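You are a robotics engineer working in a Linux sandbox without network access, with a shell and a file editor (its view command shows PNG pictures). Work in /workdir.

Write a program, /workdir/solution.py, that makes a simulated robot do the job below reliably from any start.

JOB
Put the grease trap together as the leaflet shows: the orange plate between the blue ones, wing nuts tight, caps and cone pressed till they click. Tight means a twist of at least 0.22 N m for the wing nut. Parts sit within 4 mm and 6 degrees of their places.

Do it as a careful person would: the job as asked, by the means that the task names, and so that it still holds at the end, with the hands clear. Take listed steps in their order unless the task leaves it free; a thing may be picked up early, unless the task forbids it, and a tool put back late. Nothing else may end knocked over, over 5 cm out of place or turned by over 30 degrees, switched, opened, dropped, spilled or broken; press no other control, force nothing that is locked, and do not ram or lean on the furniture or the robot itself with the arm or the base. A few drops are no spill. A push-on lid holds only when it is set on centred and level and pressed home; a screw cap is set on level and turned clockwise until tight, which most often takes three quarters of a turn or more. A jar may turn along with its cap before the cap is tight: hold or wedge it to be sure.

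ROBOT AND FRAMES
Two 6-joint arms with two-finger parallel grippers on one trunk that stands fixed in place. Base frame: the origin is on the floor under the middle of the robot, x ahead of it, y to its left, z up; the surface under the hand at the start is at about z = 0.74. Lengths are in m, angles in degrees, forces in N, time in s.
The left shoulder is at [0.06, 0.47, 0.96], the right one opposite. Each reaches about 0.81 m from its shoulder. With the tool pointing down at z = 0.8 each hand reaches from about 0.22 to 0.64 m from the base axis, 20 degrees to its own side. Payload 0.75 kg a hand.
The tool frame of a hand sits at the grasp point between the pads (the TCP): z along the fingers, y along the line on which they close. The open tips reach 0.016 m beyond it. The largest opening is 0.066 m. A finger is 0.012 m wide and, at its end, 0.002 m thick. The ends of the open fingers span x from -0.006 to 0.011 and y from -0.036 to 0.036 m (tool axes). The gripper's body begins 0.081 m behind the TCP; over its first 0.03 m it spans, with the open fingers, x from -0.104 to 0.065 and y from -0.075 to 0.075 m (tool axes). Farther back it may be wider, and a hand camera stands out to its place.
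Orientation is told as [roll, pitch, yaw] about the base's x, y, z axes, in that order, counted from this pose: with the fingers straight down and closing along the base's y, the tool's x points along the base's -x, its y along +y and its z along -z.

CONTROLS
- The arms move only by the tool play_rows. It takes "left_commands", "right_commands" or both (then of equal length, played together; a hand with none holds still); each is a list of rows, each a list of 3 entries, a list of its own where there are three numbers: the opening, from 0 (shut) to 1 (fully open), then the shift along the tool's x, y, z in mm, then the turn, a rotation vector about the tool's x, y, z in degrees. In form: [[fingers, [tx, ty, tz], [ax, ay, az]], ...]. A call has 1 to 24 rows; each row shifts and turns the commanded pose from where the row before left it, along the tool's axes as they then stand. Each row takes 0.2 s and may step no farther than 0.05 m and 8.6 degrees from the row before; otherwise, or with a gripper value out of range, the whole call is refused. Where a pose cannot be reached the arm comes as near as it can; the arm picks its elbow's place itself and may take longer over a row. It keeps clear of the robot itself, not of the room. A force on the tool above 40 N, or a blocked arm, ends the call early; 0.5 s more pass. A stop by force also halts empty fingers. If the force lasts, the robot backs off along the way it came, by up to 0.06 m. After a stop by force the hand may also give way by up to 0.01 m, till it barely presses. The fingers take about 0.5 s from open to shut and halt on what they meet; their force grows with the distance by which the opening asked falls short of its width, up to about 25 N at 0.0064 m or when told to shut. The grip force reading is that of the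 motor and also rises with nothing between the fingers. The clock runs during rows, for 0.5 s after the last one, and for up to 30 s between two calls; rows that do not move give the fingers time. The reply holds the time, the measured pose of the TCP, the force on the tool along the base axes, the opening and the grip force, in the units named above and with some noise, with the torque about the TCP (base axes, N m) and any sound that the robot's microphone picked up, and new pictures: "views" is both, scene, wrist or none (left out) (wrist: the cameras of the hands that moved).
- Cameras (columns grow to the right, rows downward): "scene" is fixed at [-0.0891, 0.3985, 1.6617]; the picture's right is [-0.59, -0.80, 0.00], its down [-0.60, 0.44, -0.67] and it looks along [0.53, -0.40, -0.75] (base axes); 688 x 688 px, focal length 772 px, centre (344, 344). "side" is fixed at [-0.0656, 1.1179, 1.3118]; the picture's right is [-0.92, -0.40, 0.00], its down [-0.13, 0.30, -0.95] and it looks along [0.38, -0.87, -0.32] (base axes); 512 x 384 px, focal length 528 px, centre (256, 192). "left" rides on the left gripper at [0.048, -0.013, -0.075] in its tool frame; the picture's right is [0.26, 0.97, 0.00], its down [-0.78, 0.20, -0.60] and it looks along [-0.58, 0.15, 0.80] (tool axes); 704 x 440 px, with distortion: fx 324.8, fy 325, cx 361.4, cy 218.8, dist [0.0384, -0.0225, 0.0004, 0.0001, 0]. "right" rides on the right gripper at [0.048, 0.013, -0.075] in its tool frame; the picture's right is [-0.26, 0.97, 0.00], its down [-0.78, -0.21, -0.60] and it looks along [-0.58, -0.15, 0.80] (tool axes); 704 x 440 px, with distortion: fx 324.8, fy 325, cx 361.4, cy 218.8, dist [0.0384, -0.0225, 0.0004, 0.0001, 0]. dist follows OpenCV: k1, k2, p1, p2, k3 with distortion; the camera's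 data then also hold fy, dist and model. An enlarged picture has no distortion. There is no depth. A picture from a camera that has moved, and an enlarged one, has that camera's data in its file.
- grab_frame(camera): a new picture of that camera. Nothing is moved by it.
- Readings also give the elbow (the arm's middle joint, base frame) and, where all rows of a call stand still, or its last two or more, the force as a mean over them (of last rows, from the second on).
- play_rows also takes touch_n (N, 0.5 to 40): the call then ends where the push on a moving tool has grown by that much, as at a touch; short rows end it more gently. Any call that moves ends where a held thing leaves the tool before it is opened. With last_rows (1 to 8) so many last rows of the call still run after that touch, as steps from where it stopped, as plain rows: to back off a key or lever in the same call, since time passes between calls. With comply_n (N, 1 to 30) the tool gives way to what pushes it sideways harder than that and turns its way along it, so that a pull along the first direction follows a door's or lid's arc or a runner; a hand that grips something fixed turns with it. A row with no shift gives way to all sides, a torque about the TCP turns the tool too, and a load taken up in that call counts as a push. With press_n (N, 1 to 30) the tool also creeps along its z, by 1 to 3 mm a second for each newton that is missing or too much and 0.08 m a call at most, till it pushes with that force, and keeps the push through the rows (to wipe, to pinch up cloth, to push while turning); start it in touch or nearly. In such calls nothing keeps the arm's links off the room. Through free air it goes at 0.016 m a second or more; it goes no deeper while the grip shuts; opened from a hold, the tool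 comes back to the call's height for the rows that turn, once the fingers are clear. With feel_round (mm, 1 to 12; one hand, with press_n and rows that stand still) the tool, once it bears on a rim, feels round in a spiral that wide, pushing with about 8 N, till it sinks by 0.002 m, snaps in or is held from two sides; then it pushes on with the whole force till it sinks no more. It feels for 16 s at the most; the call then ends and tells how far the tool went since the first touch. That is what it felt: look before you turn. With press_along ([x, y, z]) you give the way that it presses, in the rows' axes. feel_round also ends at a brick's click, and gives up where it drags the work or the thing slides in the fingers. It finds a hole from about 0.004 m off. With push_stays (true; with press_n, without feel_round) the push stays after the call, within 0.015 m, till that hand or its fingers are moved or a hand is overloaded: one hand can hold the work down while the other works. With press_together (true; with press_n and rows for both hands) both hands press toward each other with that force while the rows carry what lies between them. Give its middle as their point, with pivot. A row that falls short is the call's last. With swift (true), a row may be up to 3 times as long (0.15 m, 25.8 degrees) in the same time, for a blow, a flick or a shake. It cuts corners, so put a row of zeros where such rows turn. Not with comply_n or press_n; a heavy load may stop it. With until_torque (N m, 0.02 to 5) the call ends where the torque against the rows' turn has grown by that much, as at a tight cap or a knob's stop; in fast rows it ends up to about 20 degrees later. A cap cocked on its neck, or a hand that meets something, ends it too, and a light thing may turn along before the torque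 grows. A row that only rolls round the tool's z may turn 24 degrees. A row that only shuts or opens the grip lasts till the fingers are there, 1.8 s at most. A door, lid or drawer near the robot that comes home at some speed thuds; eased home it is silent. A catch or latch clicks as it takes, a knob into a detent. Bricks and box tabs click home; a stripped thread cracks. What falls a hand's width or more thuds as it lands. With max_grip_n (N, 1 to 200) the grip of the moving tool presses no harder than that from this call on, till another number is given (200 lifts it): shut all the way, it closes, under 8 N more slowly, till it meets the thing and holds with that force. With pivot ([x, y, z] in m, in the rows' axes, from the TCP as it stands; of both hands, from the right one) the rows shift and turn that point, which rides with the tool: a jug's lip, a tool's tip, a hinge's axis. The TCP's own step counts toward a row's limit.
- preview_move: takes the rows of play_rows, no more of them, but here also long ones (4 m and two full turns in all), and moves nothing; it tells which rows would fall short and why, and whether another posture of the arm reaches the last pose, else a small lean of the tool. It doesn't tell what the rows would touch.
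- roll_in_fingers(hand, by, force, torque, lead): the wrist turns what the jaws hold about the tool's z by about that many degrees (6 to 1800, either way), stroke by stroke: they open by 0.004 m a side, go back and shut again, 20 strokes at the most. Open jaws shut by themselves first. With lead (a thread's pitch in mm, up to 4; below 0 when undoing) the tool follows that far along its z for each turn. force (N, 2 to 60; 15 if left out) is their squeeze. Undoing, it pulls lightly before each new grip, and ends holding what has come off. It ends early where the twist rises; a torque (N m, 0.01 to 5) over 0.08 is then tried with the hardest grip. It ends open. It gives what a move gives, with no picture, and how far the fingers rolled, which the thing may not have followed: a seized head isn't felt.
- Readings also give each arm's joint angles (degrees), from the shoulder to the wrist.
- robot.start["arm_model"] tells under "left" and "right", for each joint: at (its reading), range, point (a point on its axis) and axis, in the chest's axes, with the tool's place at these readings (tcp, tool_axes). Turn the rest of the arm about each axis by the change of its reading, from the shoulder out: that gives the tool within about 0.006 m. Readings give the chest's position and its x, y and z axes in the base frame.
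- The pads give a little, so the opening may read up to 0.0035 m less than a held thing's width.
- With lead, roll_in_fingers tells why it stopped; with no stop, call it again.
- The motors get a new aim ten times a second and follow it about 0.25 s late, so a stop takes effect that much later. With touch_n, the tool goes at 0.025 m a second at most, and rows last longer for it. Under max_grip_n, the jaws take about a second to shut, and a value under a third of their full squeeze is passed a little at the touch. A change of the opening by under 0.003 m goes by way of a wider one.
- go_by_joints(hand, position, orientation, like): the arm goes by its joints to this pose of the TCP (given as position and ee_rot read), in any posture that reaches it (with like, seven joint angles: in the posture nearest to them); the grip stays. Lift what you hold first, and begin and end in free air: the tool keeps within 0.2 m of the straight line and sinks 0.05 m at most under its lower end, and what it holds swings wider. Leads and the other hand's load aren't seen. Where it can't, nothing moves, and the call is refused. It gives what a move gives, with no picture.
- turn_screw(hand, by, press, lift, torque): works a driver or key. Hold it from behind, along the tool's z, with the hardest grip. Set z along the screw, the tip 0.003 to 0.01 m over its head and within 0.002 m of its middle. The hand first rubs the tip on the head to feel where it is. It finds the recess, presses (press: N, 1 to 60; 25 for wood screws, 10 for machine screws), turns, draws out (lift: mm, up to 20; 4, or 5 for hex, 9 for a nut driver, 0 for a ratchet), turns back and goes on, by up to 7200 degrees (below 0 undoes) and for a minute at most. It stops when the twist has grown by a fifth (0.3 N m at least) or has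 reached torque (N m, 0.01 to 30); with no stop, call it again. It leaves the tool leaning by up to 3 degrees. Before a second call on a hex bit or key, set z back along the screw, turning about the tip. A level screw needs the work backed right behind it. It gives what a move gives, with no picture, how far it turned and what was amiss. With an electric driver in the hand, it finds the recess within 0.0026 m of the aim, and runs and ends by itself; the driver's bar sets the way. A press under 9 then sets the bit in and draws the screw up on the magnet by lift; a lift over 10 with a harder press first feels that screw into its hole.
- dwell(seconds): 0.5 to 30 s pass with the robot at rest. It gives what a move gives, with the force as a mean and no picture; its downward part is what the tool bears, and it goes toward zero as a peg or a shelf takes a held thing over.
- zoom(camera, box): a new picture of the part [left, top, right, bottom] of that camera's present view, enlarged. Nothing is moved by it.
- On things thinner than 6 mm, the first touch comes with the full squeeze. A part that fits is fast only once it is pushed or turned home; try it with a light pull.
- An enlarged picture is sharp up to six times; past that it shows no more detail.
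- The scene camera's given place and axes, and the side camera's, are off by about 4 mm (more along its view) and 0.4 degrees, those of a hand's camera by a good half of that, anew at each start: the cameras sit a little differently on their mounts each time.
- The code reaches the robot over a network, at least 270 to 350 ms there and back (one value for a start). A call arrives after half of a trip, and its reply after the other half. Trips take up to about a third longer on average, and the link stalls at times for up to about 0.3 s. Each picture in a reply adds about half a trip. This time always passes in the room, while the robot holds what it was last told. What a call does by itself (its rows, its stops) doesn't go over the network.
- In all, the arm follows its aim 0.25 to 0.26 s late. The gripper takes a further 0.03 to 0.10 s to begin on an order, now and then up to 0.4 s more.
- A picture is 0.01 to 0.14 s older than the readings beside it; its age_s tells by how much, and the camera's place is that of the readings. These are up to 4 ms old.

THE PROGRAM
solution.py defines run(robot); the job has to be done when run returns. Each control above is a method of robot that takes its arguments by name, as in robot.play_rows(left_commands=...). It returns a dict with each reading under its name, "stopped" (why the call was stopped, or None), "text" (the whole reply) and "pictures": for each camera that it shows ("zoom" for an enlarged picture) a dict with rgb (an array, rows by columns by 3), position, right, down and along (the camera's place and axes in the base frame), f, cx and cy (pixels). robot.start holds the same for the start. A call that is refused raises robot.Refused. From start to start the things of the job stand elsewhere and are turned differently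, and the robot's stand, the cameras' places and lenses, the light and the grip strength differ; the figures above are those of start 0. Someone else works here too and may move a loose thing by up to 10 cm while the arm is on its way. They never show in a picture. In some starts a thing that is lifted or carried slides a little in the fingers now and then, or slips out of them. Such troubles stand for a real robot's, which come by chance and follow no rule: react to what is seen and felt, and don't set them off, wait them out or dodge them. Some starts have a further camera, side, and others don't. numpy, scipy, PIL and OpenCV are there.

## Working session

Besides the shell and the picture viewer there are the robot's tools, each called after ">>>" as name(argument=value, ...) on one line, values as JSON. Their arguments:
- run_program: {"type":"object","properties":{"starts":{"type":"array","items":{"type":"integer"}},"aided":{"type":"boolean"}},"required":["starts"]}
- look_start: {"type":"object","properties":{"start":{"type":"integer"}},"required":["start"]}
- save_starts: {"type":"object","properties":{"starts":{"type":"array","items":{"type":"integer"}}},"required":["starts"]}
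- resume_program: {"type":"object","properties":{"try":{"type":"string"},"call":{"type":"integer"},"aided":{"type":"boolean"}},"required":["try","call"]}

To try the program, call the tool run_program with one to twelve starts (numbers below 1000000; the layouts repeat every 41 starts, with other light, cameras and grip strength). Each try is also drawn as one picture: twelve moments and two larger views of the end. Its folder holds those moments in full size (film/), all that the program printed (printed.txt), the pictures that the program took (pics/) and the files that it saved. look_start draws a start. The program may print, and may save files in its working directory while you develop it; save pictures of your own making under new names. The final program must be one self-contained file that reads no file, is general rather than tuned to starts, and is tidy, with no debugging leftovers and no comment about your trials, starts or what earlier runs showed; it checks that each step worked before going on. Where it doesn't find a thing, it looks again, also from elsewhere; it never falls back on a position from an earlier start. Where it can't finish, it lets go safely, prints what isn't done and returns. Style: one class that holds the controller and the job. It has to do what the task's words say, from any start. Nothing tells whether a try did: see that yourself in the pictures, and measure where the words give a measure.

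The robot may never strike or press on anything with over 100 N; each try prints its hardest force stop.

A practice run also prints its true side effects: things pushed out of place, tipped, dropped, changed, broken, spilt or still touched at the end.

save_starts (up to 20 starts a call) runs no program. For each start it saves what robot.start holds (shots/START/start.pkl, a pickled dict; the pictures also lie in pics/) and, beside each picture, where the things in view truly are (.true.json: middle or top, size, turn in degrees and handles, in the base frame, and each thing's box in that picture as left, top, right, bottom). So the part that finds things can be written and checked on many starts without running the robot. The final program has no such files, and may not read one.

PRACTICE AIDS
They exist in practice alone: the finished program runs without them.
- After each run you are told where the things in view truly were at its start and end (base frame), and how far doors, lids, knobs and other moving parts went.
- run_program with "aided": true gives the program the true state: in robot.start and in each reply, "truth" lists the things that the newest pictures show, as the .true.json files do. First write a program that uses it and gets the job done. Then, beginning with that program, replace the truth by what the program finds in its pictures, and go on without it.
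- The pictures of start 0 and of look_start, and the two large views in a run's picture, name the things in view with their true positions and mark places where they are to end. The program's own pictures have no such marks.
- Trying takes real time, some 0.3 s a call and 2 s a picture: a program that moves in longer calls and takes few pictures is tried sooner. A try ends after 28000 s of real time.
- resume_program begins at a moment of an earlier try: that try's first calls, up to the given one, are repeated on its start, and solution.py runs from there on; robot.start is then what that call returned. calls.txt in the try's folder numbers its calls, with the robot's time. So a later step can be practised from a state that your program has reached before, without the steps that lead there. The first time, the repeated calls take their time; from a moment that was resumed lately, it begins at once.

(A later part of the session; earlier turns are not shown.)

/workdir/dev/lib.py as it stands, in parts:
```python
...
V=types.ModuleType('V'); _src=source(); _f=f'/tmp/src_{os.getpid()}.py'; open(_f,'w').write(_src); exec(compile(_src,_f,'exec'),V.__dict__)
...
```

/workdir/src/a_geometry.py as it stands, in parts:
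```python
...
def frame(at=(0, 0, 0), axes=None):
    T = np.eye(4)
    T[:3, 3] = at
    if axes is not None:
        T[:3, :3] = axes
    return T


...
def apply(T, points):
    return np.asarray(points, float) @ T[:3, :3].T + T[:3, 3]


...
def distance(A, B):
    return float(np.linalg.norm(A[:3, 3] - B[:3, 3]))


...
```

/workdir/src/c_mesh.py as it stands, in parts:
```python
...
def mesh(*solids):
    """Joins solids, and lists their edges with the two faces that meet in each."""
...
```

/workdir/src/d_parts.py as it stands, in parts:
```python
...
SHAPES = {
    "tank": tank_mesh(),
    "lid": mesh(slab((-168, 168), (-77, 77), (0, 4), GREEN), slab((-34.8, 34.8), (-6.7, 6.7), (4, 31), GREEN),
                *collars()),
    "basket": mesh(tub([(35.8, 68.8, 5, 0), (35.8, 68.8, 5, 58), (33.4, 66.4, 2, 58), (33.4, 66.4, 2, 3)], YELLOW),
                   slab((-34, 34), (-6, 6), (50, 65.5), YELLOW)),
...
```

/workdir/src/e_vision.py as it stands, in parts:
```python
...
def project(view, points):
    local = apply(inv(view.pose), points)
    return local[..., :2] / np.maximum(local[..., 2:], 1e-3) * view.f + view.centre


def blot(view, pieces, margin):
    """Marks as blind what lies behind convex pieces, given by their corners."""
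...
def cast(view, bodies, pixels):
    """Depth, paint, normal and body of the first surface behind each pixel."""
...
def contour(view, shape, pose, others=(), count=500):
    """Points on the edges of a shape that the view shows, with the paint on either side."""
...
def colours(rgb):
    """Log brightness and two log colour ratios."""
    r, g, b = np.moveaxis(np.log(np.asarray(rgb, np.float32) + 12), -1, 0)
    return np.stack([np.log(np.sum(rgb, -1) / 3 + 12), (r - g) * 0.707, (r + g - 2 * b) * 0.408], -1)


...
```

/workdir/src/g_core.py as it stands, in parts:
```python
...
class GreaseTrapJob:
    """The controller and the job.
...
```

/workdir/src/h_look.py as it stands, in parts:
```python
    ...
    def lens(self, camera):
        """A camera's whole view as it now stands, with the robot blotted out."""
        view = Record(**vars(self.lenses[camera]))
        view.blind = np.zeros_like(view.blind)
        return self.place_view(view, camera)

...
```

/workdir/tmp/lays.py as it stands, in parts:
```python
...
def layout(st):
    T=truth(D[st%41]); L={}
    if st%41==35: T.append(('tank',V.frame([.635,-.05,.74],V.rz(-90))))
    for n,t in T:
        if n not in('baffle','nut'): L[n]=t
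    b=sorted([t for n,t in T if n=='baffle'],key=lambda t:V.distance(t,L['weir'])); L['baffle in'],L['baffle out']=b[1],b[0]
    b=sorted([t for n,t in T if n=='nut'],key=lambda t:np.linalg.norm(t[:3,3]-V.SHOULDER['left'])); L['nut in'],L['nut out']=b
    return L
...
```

View /workdir/tmp/m.png

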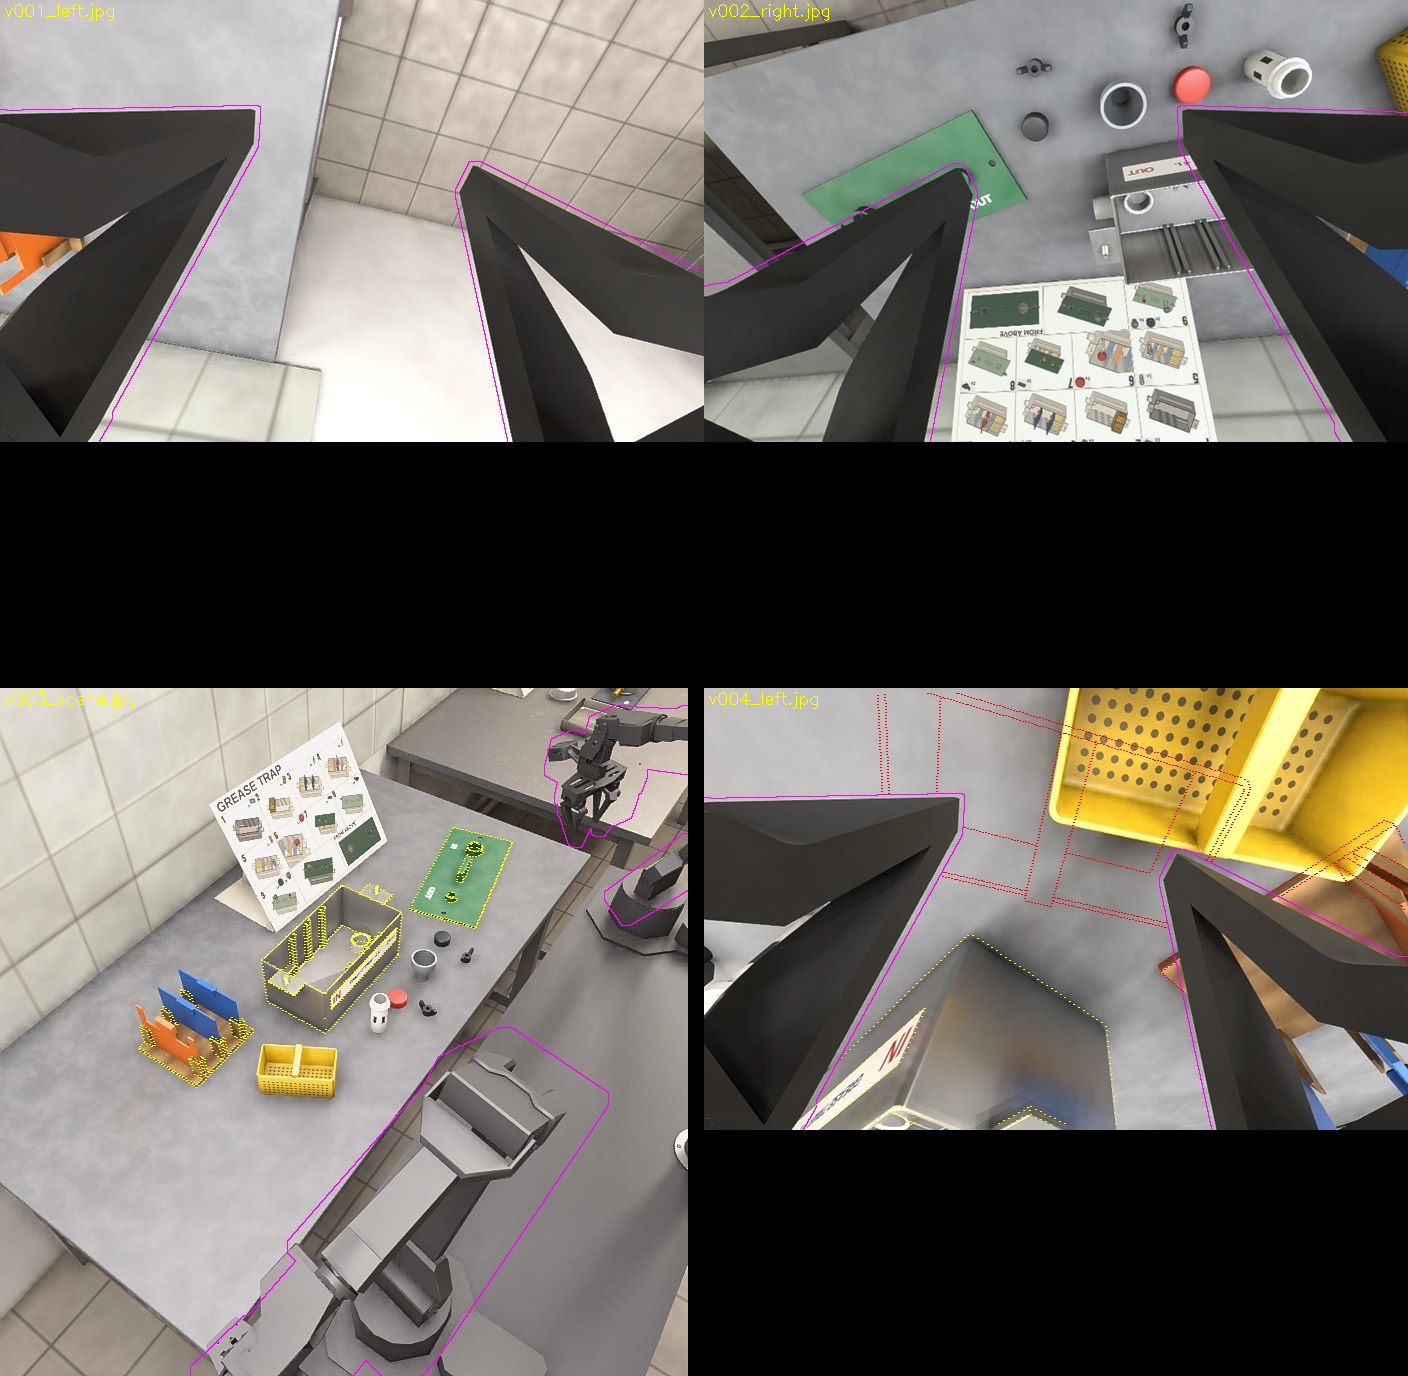

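```bash
cd /workdir && cat > src/e_where.py <<'E'
# ---------------------------------------------------------------- searching a picture

WORK_AREA = np.array([[0.18, -0.85], [0.9, 0.75]])


def area_grid(area, step, height=BENCH):
    spots = np.mgrid[area[0, 0]:area[1, 0]:step, area[0, 1]:area[1, 1]:step].reshape(2, -1).T
    return np.c_[spots, np.full(len(spots), height)]


def sample(view, table, points, layer=None):
    """What a table over the picture's pixels holds at these points; its frame stands for all outside."""
    column, row = np.moveaxis(np.clip(project(view, points) + 0.5, 0, view.size - 1).astype(np.int32), -1, 0)
    return table[row, column] if layer is None else table[layer, row, column]


def unseen(view):
    mask = np.ones(view.blind.shape, bool)
    mask[2:-2, 2:-2] = view.blind[2:-2, 2:-2] > 0
    return mask


def paint_tables(view):
    """How well each pixel suits each paint, judged against the colour of the bench."""
    colour = colours(view.smooth)
    spots = area_grid(np.array([[0.3, -0.55], [0.7, 0.55]]), 0.01)
    bench = sample(view, colour, spots)[~sample(view, unseen(view), spots)]
    bench = bench[np.linalg.norm(bench[:, 1:], axis=1) < 0.25]
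    colour = colour - (np.median(bench, 0) if len(bench) > 20 else colours(PAINTS[NOTHING]))
    tables = []
    for paint, (light, *tint) in enumerate(colours(PAINTS) - colours(PAINTS[NOTHING])):
        depth = np.linalg.norm(tint)
        share = np.clip(colour[..., 1:] @ tint / (depth ** 2 + 1e-6), 0.55, 1.5)[..., None]
        table = np.exp(-np.sum((colour[..., 1:] - share * tint) ** 2, -1) / (0.09 + 0.15 * depth) ** 2)
        if depth < 0.2 and abs(light) > 0.3:
            table *= np.clip(colour[..., 0] / (0.35 * light) * 0.8 + 0.2, 0, 1)
        tables.append(np.where(unseen(view), 0.4, table))
    return np.array(tables, np.float32)


def edge_tables(view, tolerance):
    """For eight directions, how much of an edge runs across each within so many pixels of each pixel."""
    colour = colours(view.smooth).astype(np.float32)
    gx, gy = (cv2.Sobel(colour, cv2.CV_32F, *order, scale=0.25) for order in ((1, 0), (0, 1)))
    difference_, product = np.sum(gx * gx - gy * gy, -1), np.sum(2 * gx * gy, -1)
    power = np.hypot(difference_, product)
    steepness, angle = np.sqrt(power), np.arctan2(product, difference_)
    ridge = steepness > 0.75 * cv2.dilate(steepness, np.ones((3, 3)))
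    strength = ridge * power / (power + 0.06 ** 2)
    disc = cv2.getStructuringElement(cv2.MORPH_ELLIPSE, (2 * tolerance + 1,) * 2)
    tables = np.array([cv2.GaussianBlur(cv2.dilate(strength * np.maximum(np.cos(angle - k * np.pi / 4), 0) ** 2, disc),
                                        (0, 0), 0.4 * tolerance) for k in range(8)])
    return np.where(unseen(view), 0.2, tables - 0.35 * np.roll(tables, 4, 0)).astype(np.float32)


def template(shape, pose, eye, edges=70, patches=24):
    """Edge points with their directions and surface points with their paints, as seen from an eye on the x axis."""
    middle = apply(pose, (shape.low + shape.high) / 2)
    along = (middle - eye) / np.linalg.norm(middle - eye)
    view = Record(pose=frame(eye, np.c_[[0, 1, 0], np.cross(along, [0, 1, 0]), along]), centre=np.full(2, 150.0),
                  f=min(np.linalg.norm(middle - eye) * 230 / np.linalg.norm(shape.high - shape.low), 3000),
                  size=np.full(2, 300), blind=np.zeros((300, 300), np.uint8))
    line = contour(view, shape, pose, count=150)
    pick = np.linspace(0, len(line.at) - 1, edges).astype(int)
    tangent = np.diff(apply(pose, shape.points)[line.ends[pick]], axis=1)[:, 0]
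    pixels = np.random.default_rng(0).uniform(30, 270, (400, 2))
    hit = cast(view, [(shape, pose)], pixels)
    rarity = 1 / np.sqrt(np.bincount(hit.paint)[hit.paint])
    chosen = np.argsort(-(hit.body == 0).astype(float) * rarity * np.linspace(1, 0, len(pixels)))[:patches]
    chosen = chosen[hit.body[chosen] == 0]
    rays = np.c_[(pixels[chosen] - view.centre) / view.f, np.ones(len(chosen))]
    return Record(at=line.at[pick], tangent=tangent / np.linalg.norm(tangent, axis=1, keepdims=True),
                  patches=apply(view.pose, rays * hit.depth[chosen, None]), paints=hit.paint[chosen])


def search(view, shape, period, area=WORK_AREA, rest=np.eye(4), count=4):
    """The likeliest poses of a shape that lies on the bench as `rest` says and repeats every `period` degrees."""
    step = float(np.clip(0.09 * shape.radius, 0.003, 0.011))
    spots = area_grid(area, step)
    spots = spots[~sample(view, unseen(view), spots + [0, 0, shape.high[2] / 2])]
    if not len(spots):
        return []
    toward = view.pose[:3, 3] - spots
    span = np.hypot(toward[:, 0], toward[:, 1])
    depth = np.median(toward @ -view.pose[:3, 2])
    paints, edges = paint_tables(view), edge_tables(view, max(int(0.75 * step * view.f / depth), 1))
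    facing = (toward[:, 0] + 1j * toward[:, 1]) / span

    def placed(points, which):
        flat = facing[which, None] * (points[:, 0] + 1j * points[:, 1])
        return spots[which, None] + np.stack([flat.real, flat.imag, np.broadcast_to(points[:, 2], flat.shape)], -1)

    found = []
    bands = np.arctan2(toward[:, 2], span) // 0.4
    for band in np.unique(bands):
        which = np.flatnonzero(bands == band)
        eye = np.array([np.median(span[which]), 0, toward[0, 2]])
        for turn in np.linspace(0, period, max(int(math.radians(period) * shape.radius / step / 1.5), 1), endpoint=False):
            pattern = template(shape, frame(axes=rz(turn)) @ rest, eye)
            colour = sample(view, paints, placed(pattern.patches, which), pattern.paints).mean(1)
            likely = colour > max(0.35, 0.7 * colour.max())
            at = placed(pattern.at, which[likely])
            run = project(view, placed(pattern.at + 0.002 * pattern.tangent, which[likely])) - project(view, at)
            layer = np.rint(np.arctan2(run[..., 0], -run[..., 1]) * 8 / np.pi).astype(int) % 8
            score = sample(view, edges, at, layer).mean(1) * colour[likely]
            found += [(score[k], which[likely][k], turn) for k in np.argsort(-score)[:60]]
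    best = []
    for score, k, turn in sorted(found, reverse=True):
        pose = frame(spots[k], rz(np.degrees(np.angle(facing[k])) + turn)) @ rest
        if len(best) < count and all(distance(pose, other.pose) > 0.6 * shape.radius for other in best):
            best.append(Record(pose=pose, score=score))
    return best
E
cat >> src/d_parts.py <<'E'
RACK_SLOTS = [frame([x, 0, 0.008]) for x in (0.055, 0, -0.055)]


def joined(*bodies):
    return mesh(*[(apply(pose, shape.points), shape.faces, shape.paints) for shape, pose in bodies])
E
cat > tmp/t5.py <<'E'
from lays import *
FULL=V.joined((V.SHAPES['rack'],np.eye(4)),*[(V.SHAPES[n],T) for n,T in zip(('baffle','baffle','weir'),V.RACK_SLOTS)])
class Rob:
    def __init__(s,p): s.start=p
def one(st):
    p=pickle.load(open(f'shots/{st}/start.pkl','rb')); L=layout(st); J=V.GreaseTrapJob(Rob(p)); v=J.lens('scene'); out=f'{st:2d}'; t0=time.time()
    for n,per in(('tank',360),('lid',180),('rack',360),('basket',180),('pipe',0),('cone',0),('cap',0),('vent',0),('nut',180)):
        sh=FULL if n=='rack' else V.SHAPES[n]; t1=time.time()
        c=V.search(v,sh,per); T=[L[n]] if n!='nut' else [L['nut in'],L['nut out']]
        out+=f' |{n}'
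        for t in T:
            vis=1-V.sample(v,V.unseen(v),V.apply(t,sh.cloud)).mean()
            k=[i for i,x in enumerate(c) if V.distance(x.pose,t)<.035]
            wrong=[x.score for x in c if all(V.distance(x.pose,u)>.035 for u in T)]
            out+=(f' #{k[0]} {c[k[0]].score:.2f}' if k else ' MISS')+(f'(v{vis:.1f})' if vis<.9 else '')
        out+=f'/{max(wrong+[0]):.2f}'
        for x in c[:len(T)]:
            if any(V.distance(x.pose,t)<.035 for t in T) and n!='nut': V.blot(v,[V.apply(x.pose,sh.points)],1)
    print(out,f't{time.time()-t0:.0f}',flush=True)
from multiprocessing import Pool
Pool(2).map(one,list(map(int,sys.argv[1:])),1)
E
cat tmp/t2.log | grep -v '^   ' | cut -c1-200 | tail -n +9;  grep NONE tmp/t2.log
```

```text
8 tank [ 0.64 -0.1 ]->[ 0.42 -0.01] [49, 20] t2  basket:l28 cap:r28 nut in:l42 cone:r0 pipe:r49 nut out:r0 t41
9 tank [0.58 0.  ]->[0.39 0.02] [20, 20] t1  basket:l0 cap:r28 nut in:l10 nut out:r0 cone:r0 pipe:l49 t35
10 tank [0.58 0.  ]->[0.39 0.02] [20, 20] t1  cap:r20 nut in:l0 nut out:l20 nut out:r10 cone:r0 vent:r0 t29
11 tank [ 0.54 -0.05]->[0.39 0.02] [20, 20] t1  basket:l0 cap:r10 nut in:l20 cone:r0 pipe:l49 nut out:r10 t40
12 tank [ 0.58 -0.1 ]->[0.39 0.02] [35, 20] t0  pipe:r10 cap:r10 nut in:l35 cone:r0 t30
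14 tank [ 0.54 -0.05]->[0.39 0.02] [20, 20] t1  pipe:r10 cap:r28 nut in:l0 cone:r0 vent:r0 t21
13 tank [ 0.48 -0.15]->[0.36 0.02] [28, 20] t2  basket:l0 pipe:r0 cap:r0 nut in:r20 nut in:l20 t29
16 tank [ 0.58 -0.1 ]->[0.39 0.02] [35, 20] t1  basket:l0 pipe:r10 cap:r10 nut in:l42 cone:r0 t26
15 tank [ 0.54 -0.05]->[0.39 0.02] [20, 20] t0  basket:l0 cap:r28 nut in:l10 nut out:r0 cone:r0 t28
17 tank [ 0.58 -0.05]->[0.39 0.02] [28, 20] t1  basket:l0 pipe:r20 cap:r28 nut in:l20 nut out:r10 cone:r0 t43
18 tank [ 0.48 -0.05]->[0.38 0.02] [20, 20] t2  basket:l0 cap:r28 nut in:l20 cone:r0 pipe:l0 t45
```

```bash
cd /workdir/tmp && OMP_NUM_THREADS=1 timeout 550 python3 t5.py 1 2 3 5 6 7 8 9; grep -A1 -E '^(8|9|11|18) ' t2.log
```

```text
8 tank [ 0.64 -0.1 ]->[ 0.42 -0.01] [49, 20] t2  basket:l28 cap:r28 nut in:l42 cone:r0 pipe:r49 nut out:r0 t41
       basket:0/0.2 baffle in:20/2.8 baffle out:49/6.3 weir:28/1.9 pipe:0/0.0 cap:0/0.4 lid:20/0.8 nut in:0/1.3 nut out:0/1.3 cone:35/2.0 vent:0/1.3
9 tank [0.58 0.  ]->[0.39 0.02] [20, 20] t1  basket:l0 cap:r28 nut in:l10 nut out:r0 cone:r0 pipe:l49 t35
       basket:0/0.1 baffle in:10/2.3 baffle out:28/2.0 weir:20/0.7 pipe:0/0.0 cap:0/0.4 lid:20/1.1 nut in:0/1.3 nut out:0/1.3 cone:35/2.2 vent:0/1.3
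--
11 tank [ 0.54 -0.05]->[0.39 0.02] [20, 20] t1  basket:l0 cap:r10 nut in:l20 cone:r0 pipe:l49 nut out:r10 t40
       basket:0/0.1 baffle in:20/3.8 baffle out:28/2.2 weir:20/0.8 pipe:0/0.0 cap:0/0.4 lid:10/1.0 nut in:0/2.2 nut out:0/1.3 cone:35/2.1 vent:0/1.3
--
18 tank [ 0.48 -0.05]->[0.38 0.02] [20, 20] t2  basket:l0 cap:r28 nut in:l20 cone:r0 pipe:l0 t45
       basket:0/0.3 baffle in:10/2.3 baffle out:28/1.9 weir:20/0.7 pipe:0/0.0 cap:0/0.4 lid:20/1.0 nut in:0/1.3 nut out:0/2.1 cone:35/2.1 vent:10/3.1multiprocessing.pool.RemoteTraceback: 
"""
Traceback (most recent call last):
  File "/workdir/tmp/t5.py", line 6, in one
    p=pickle.load(open(f'shots/{st}/start.pkl','rb')); L=layout(st); J=V.GreaseTrapJob(Rob(p)); v=J.lens('scene'); out=f'{st:2d}'; t0=time.time()
                  ~~~~^^^^^^^^^^^^^^^^^^^^^^^^^^^^^^
FileNotFoundError: [Errno 2] No such file or directory: 'shots/1/start.pkl'
"""

The above exception was the direct cause of the following exception:

Traceback (most recent call last):
  File "/workdir/tmp/t5.py", line 21, in <module>
    Pool(2).map(one,list(map(int,sys.argv[1:])),1)
    ~~~~~~~~~~~^^^^^^^^^^^^^^^^^^^^^^^^^^^^^^^^^^^
FileNotFoundError: [Errno 2] No such file or directory: 'shots/1/start.pkl'
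```

```bash
cd /workdir && OMP_NUM_THREADS=1 timeout 550 python3 tmp/t5.py 1 2 3 5 6 7 8 9 2>&1 | tail -30
```

```text
 2 |tank #0 0.62/0.38 |lid #0 0.63/0.25 |rack #0 0.46(v0.9)/0.29 |basket #0 0.77/0.37 |pipe MISS(v0.7)/0.21 |cone #0 0.78/0.33 |cap #0 0.65(v0.8)/0.00 |vent #0 0.64/0.34 |nut #0 0.62 #1 0.41/0.37 t87
 1 |tank #0 0.64/0.41 |lid #0 0.55(v0.8)/0.24 |rack #0 0.64/0.16 |basket #0 0.74/0.33 |pipe #0 0.50/0.35 |cone #0 0.81/0.38 |cap #0 0.67(v0.9)/0.08 |vent #0 0.69/0.30 |nut #1 0.52 #0 0.56/0.00 t88
 5 |tank #0 0.56(v0.8)/0.47 |lid MISS(v0.3)/0.17 |rack #0 0.64/0.26 |basket #0 0.83/0.36 |pipe #0 0.51/0.26 |cone #0 0.52/0.28 |cap #0 0.40(v0.3)/0.11 |vent #3 0.13(v0.6)/0.19 |nut #1 0.44 #0 0.45/0.00 t60
 3 |tank MISS(v0.5)/0.38 |lid #0 0.36(v0.5)/0.26 |rack #0 0.62/0.24 |basket MISS(v0.2)/0.09 |pipe MISS(v0.0)/0.28 |cone #0 0.77/0.36 |cap #0 0.87/0.06 |vent #0 0.82/0.21 |nut #1 0.46 #0 0.54/0.31 t73
 6 |tank #0 0.66/0.41 |lid #0 0.51(v0.7)/0.28 |rack #0 0.55/0.22 |basket #0 0.66(v0.9)/0.28 |pipe #0 0.35/0.26 |cone #0 0.80/0.42 |cap #0 0.68/0.09 |vent #0 0.49(v0.7)/0.31 |nut #1 0.50 #0 0.62/0.28 t81
 7 |tank #0 0.71/0.42 |lid #0 0.73/0.31 |rack #0 0.58/0.18 |basket #0 0.80/0.27 |pipe #0 0.51/0.25 |cone #0 0.78/0.36 |cap #0 0.86/0.06 |vent #0 0.72/0.20 |nut #0 0.56 #1 0.45/0.25 t88
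 8 |tank #0 0.72/0.42 |lid #0 0.65/0.26 |rack #0 0.28(v0.6)/0.17 |basket #0 0.65/0.30 |pipe MISS(v0.0)/0.21 |cone #0 0.73/0.33 |cap #3 0.06(v0.3)/0.07 |vent #0 0.53/0.28 |nut #2 0.35 #0 0.45/0.39 t87
 9 |tank #0 0.64/0.40 |lid #0 0.75/0.26 |rack #0 0.24(v0.7)/0.13 |basket MISS(v0.0)/0.08 |pipe MISS(v0.0)/0.24 |cone #0 0.78/0.32 |cap #0 0.76(v0.9)/0.00 |vent #0 0.77/0.26 |nut MISS(v0.0) #0 0.36/0.21 t80
```

```bash
cd /workdir; ps aux | grep -E "t2.py|t5.py" | grep -v grep; cat tmp/t2.log | tail -60; wc -l src/*.py dev/*.py; cat solution.py
```

```text
agent     3247  0.0  0.0   7696  3168 ?        S    00:27   0:00 timeout 1500 python3 t2.py 0 1 2 3 4 5 6 7 8 9 10 11 12 13 14 15 16 17 18 19 20 21 22 23 24 25 26 27 28 29 30 31 32 33 34 35 36 37 38 39 40
       basket:0/0.2 baffle in:28/3.8 baffle out:42/2.4 weir:42/3.0 pipe:0/0.0 cap:0/0.4 lid:20/1.0 nut in:0/1.5 nut out:0/1.3 cone:35/2.2 vent:0/1.3
3 tank [ 0.54 -0.05]->[0.39 0.02] [20, 20] t1  pipe:r35 cap:r0 nut in:l20 cone:r0 nut out:r10 t42
       basket:0/0.1 baffle in:10/2.4 baffle out:28/2.0 weir:20/1.1 pipe:0/0.0 cap:0/0.4 lid:20/1.0 nut in:0/1.5 nut out:0/1.4 cone:35/2.2 vent:20/2.5
4 tank [ 0.54 -0.05]->[0.39 0.02] [20, 20] t1  basket:l0 pipe:r28 cap:r10 nut in:l0 nut out:r0 cone:r0 t41
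       basket:0/0.2 baffle in:35/5.3 baffle out:28/2.2 weir:20/0.8 pipe:0/0.0 cap:0/0.4 lid:20/1.0 nut in:0/1.3 nut out:0/1.3 cone:35/2.2 vent:35/3.7
5 tank [ 0.54 -0.05]->[0.39 0.02] [20, 20] t1  basket:l0 pipe:r10 cap:r20 nut in:l0 cone:r0 nut out:r10 t37
       basket:0/0.1 baffle in:10/2.5 baffle out:28/2.3 weir:20/0.9 pipe:0/0.0 cap:0/0.4 lid:20/1.0 nut in:0/1.3 nut out:0/1.5 cone:35/2.1 vent:0/1.3
6 tank [ 0.64 -0.05]->[0.42 0.02] [42, 28] t1  basket:l0 cap:r20 nut in:l20 cone:r0 nut out:r10 t27
       basket:0/0.1 baffle in:20/2.7 baffle out:35/2.7 weir:28/1.1 pipe:10/0.2 cap:0/0.4 lid:20/1.1 nut in:0/1.4 nut out:0/1.5 cone:42/2.6 vent:10/1.4
7 tank [ 0.54 -0.15]->[0.39 0.02] [35, 20] t1  basket:l0 cap:r10 nut in:l20 nut out:r0 t28
       basket:0/0.2 baffle in:35/4.1 baffle out:35/2.0 weir:35/1.7 pipe:0/0.0 cap:0/0.4 lid:20/1.0 nut in:0/1.3 nut out:0/1.3 cone:35/2.2 vent:0/1.3
8 tank [ 0.64 -0.1 ]->[ 0.42 -0.01] [49, 20] t2  basket:l28 cap:r28 nut in:l42 cone:r0 pipe:r49 nut out:r0 t41
       basket:0/0.2 baffle in:20/2.8 baffle out:49/6.3 weir:28/1.9 pipe:0/0.0 cap:0/0.4 lid:20/0.8 nut in:0/1.3 nut out:0/1.3 cone:35/2.0 vent:0/1.3
9 tank [0.58 0.  ]->[0.39 0.02] [20, 20] t1  basket:l0 cap:r28 nut in:l10 nut out:r0 cone:r0 pipe:l49 t35
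       basket:0/0.1 baffle in:10/2.3 baffle out:28/2.0 weir:20/0.7 pipe:0/0.0 cap:0/0.4 lid:20/1.1 nut in:0/1.3 nut out:0/1.3 cone:35/2.2 vent:0/1.3
10 tank [0.58 0.  ]->[0.39 0.02] [20, 20] t1  cap:r20 nut in:l0 nut out:l20 nut out:r10 cone:r0 vent:r0 t29
       basket:0/0.2 baffle in:35/4.3 baffle out:42/3.0 weir:49/4.7 pipe:0/0.1 cap:0/0.4 lid:10/1.2 nut in:0/1.7 nut out:0/1.3 cone:35/2.2 vent:0/1.3
11 tank [ 0.54 -0.05]->[0.39 0.02] [20, 20] t1  basket:l0 cap:r10 nut in:l20 cone:r0 pipe:l49 nut out:r10 t40
       basket:0/0.1 baffle in:20/3.8 baffle out:28/2.2 weir:20/0.8 pipe:0/0.0 cap:0/0.4 lid:10/1.0 nut in:0/2.2 nut out:0/1.3 cone:35/2.1 vent:0/1.3
12 tank [ 0.58 -0.1 ]->[0.39 0.02] [35, 20] t0  pipe:r10 cap:r10 nut in:l35 cone:r0 t30
       basket:10/0.4 baffle in:49/7.3 baffle out:35/2.8 weir:28/1.3 pipe:0/0.0 cap:0/0.4 lid:20/1.1 nut in:0/1.4 nut out:0/2.3 cone:35/2.2 vent:0/1.3
14 tank [ 0.54 -0.05]->[0.39 0.02] [20, 20] t1  pipe:r10 cap:r28 nut in:l0 cone:r0 vent:r0 t21
       basket:0/0.2 baffle in:10/2.3 baffle out:28/2.0 weir:20/0.6 pipe:0/0.0 cap:0/0.4 lid:20/1.0 nut in:0/1.4 nut out:0/2.8 cone:35/2.2 vent:0/1.3
13 tank [ 0.48 -0.15]->[0.36 0.02] [28, 20] t2  basket:l0 pipe:r0 cap:r0 nut in:r20 nut in:l20 t29
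       basket:0/0.2 baffle in:20/2.7 baffle out:28/1.6 weir:20/0.6 pipe:0/0.0 cap:0/0.4 lid:10/0.9 nut in:0/1.3 nut out:0/1.7 cone:35/2.0 vent:0/1.3
16 tank [ 0.58 -0.1 ]->[0.39 0.02] [35, 20] t1  basket:l0 pipe:r10 cap:r10 nut in:l42 cone:r0 t26
       basket:0/0.1 baffle in:20/3.4 baffle out:28/2.3 weir:20/0.9 pipe:0/0.0 cap:0/0.4 lid:10/0.9 nut in:0/1.5 nut out:0/1.4 cone:35/2.2 vent:0/1.3
15 tank [ 0.54 -0.05]->[0.39 0.02] [20, 20] t0  basket:l0 cap:r28 nut in:l10 nut out:r0 cone:r0 t28
       basket:0/0.2 baffle in:20/3.1 baffle out:28/1.9 weir:20/1.1 pipe:0/0.0 cap:0/0.4 lid:20/1.1 nut in:0/1.3 nut out:0/1.3 cone:35/2.2 vent:0/1.3
17 tank [ 0.58 -0.05]->[0.39 0.02] [28, 20] t1  basket:l0 pipe:r20 cap:r28 nut in:l20 nut out:r10 cone:r0 t43
       basket:0/0.2 baffle in:42/5.2 baffle out:35/2.5 weir:28/1.6 pipe:0/0.0 cap:0/0.4 lid:20/1.1 nut in:0/1.5 nut out:0/1.5 cone:35/2.2 vent:10/2.0
18 tank [ 0.48 -0.05]->[0.38 0.02] [20, 20] t2  basket:l0 cap:r28 nut in:l20 cone:r0 pipe:l0 t45
       basket:0/0.3 baffle in:10/2.3 baffle out:28/1.9 weir:20/0.7 pipe:0/0.0 cap:0/0.4 lid:20/1.0 nut in:0/1.3 nut out:0/2.1 cone:35/2.1 vent:10/3.1
20 tank [0.58 0.  ]->[0.39 0.02] [20, 20] t1  basket:l0 pipe:r49 cap:r20 nut in:l0 nut out:l20 nut out:r0 cone:r0 vent:r0 t32
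       basket:0/0.1 baffle in:10/2.3 baffle out:28/2.1 weir:20/0.7 pipe:0/0.0 cap:0/0.4 lid:20/1.0 nut in:0/1.3 nut out:0/1.3 cone:35/2.2 vent:0/1.3
19 tank [ 0.64 -0.1 ]->[0.42 0.02] [49, 20] t1  basket:l10 cap:r10 nut in:r10 nut in:l10 nut out:r0 cone:r0 t35
       basket:0/0.1 baffle in:35/5.2 baffle out:35/3.0 weir:20/1.3 pipe:10/0.2 cap:0/0.4 lid:20/1.1 nut in:0/1.3 nut out:0/1.3 cone:42/2.6 vent:0/1.4
21 tank [0.58 0.  ]->[0.39 0.02] [20, 20] t1  basket:l0 cap:r20 nut in:l0 nut out:r0 cone:r0 pipe:l49 t65
       basket:0/0.1 baffle in:10/2.7 baffle out:28/2.1 weir:20/0.7 pipe:0/0.0 cap:0/0.4 lid:20/1.0 nut in:0/1.3 nut out:0/1.3 cone:35/2.2 vent:0/1.3
22 tank [0.54 0.  ]->[0.39 0.02] [20, 20] t2  cap:r10 nut in:l0 nut out:r0 cone:r0 t66
       basket:0/0.2 baffle in:10/2.3 baffle out:28/2.1 weir:20/0.7 pipe:0/0.0 cap:0/0.4 lid:20/1.0 nut in:0/1.3 nut out:0/1.3 cone:35/2.1 vent:42/5.3
23 tank [0.54 0.05]->[0.39 0.02] [20, 20] t1  pipe:r35 cap:r10 nut in:l0 nut out:r0 cone:r0 vent:r10 t43
       basket:0/0.1 baffle in:10/2.3 baffle out:28/1.9 weir:20/0.6 pipe:0/0.0 cap:0/0.4 lid:20/1.0 nut in:0/1.3 nut out:0/1.3 cone:35/2.2 vent:0/1.3
24 tank [ 0.58 -0.1 ]->[0.38 0.02] [35, 20] t2  basket:l10 cap:r10 nut in:l42 cone:r0 pipe:l0 pipe:r0 t72
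       basket:0/0.1 baffle in:10/2.5 baffle out:28/1.8 weir:20/0.6 pipe:0/0.0 cap:0/0.4 lid:20/1.0 nut in:0/1.5 nut out:0/1.4 cone:35/2.1 vent:0/1.3
25 tank [0.54 0.05]->[0.39 0.02] [20, 20] t3  pipe:r42 cap:r20 nut in:l0 nut out:r0 cone:r0 vent:r0 t63
       basket:0/0.1 baffle in:10/2.3 baffle out:28/2.0 weir:20/0.7 pipe:0/0.0 cap:0/0.4 lid:10/0.8 nut in:0/1.3 nut out:0/1.3 cone:35/2.7 vent:20/2.2
26 NO HAUL
27 tank [ 0.54 -0.05]->[0.39 0.02] [20, 20] t1  basket:l0 cap:r20 nut in:l10 nut out:r0 cone:r0 pipe:l35 t72
       basket:0/0.1 baffle in:35/4.7 baffle out:35/2.1 weir:20/1.1 pipe:0/0.0 cap:0/0.4 lid:20/0.9 nut in:0/1.3 nut out:0/1.3 cone:35/2.2 vent:0/1.3
28 tank [ 0.54 -0.05]->[0.39 0.02] [20, 20] t2  basket:l0 pipe:r10 cap:r20 nut in:l28 nut out:r0 cone:r0 t84
       basket:0/0.2 baffle in:28/3.9 baffle out:28/2.1 weir:20/0.7 pipe:0/0.0 cap:0/0.4 lid:10/0.9 nut in:0/1.3 nut out:0/1.3 cone:35/2.2 vent:35/4.7
29 tank [0.58 0.  ]->[0.39 0.02] [20, 20] t2  basket:l0 cap:r20 nut in:l10 cone:r0 pipe:l0 pipe:r0 nut out:r10 t77
       basket:0/0.2 baffle in:20/2.7 baffle out:28/2.0 weir:20/0.7 pipe:0/0.0 cap:0/0.4 lid:20/1.0 nut in:0/1.4 nut out:0/1.3 cone:35/2.2 vent:0/1.3
30 tank [ 0.54 -0.05]->[0.39 0.02] [20, 20] t2  basket:l0 cap:r0 nut in:l0 cone:r0 pipe:l0 pipe:r0 nut out:r0 t76
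       basket:0/0.1 baffle in:20/3.1 baffle out:28/1.9 weir:20/0.6 pipe:0/0.0 cap:0/0.4 lid:20/1.0 nut in:0/1.3 nut out:0/2.1 cone:35/2.2 vent:0/1.3
31 tank [ 0.54 -0.05]->[0.39 0.02] [20, 20] t2  basket:l0 cap:r10 nut in:l10 nut out:r0 cone:r0 pipe:l28 t66
       basket:0/0.1 baffle in:20/4.1 baffle out:28/2.2 weir:20/0.8 pipe:0/0.0 cap:0/0.4 lid:20/1.1 nut in:0/2.2 nut out:0/1.8 cone:35/2.1 vent:20/2.1
32 tank [ 0.58 -0.05]->[0.39 0.02] [28, 20] t1  basket:l0 pipe:r10 cap:r10 nut in:l10 nut out:r10 cone:r0 t32
       basket:0/0.2 baffle in:49/6.9 baffle out:35/2.6 weir:20/1.2 pipe:0/0.0 cap:0/0.4 lid:20/1.0 nut in:0/1.3 nut out:0/1.3 cone:35/2.2 vent:0/1.3
   19 src/0_head.py
  101 src/a_geometry.py
   99 src/b_arm.py
   73 src/c_mesh.py
   69 src/d_parts.py
  208 src/e_vision.py
  112 src/e_where.py
  355 src/f_plan.py
  250 src/g_core.py
   71 src/h_look.py
  125 src/j_handle.py
   36 dev/bundle.py
   54 dev/devjob.py
   28 dev/kin.py
   59 dev/lab.py
   29 dev/lib.py
   57 dev/shapes.py
 1745 total
import sys; sys.path.insert(0,'/workdir/dev')
from devjob import *
def run(robot):
    J=Dev(robot); J.survey_by_truth()
    try:
        for h in V.HANDS: J.picture(h)
        for h in V.HANDS: J.park(h)
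        J.look('scene','tank')
        haul=V.plan_haul(J.layout(),J.bench); S=haul.way[-1]
        for it in range(10):
            L=J.layout()
            block=[n for n in V.SEATS if n not in V.RACKED and V.gap_to({n:L[n]},haul.swept,.012)<0]
            later=V.without(L,*block)|{'tank':S}
            todo=block+[n for n in V.SEATS if n not in V.RACKED and n not in block and not V.can_fit(later,n)]
            if not todo: break
            p=next(p for p in (V.plan_staging(L,n,J.bench,V.without(later,*todo),[haul.swept]) for n in todo) if p)
            J.say('SHIFT',p.name,p.hand,p.goal[:3,3]); J.shift(p)
        J.checkpoint('haul')
        J.haul(V.plan_haul(J.layout(),J.bench))
        J.checkpoint('hauled')
    finally: J.flush()
```

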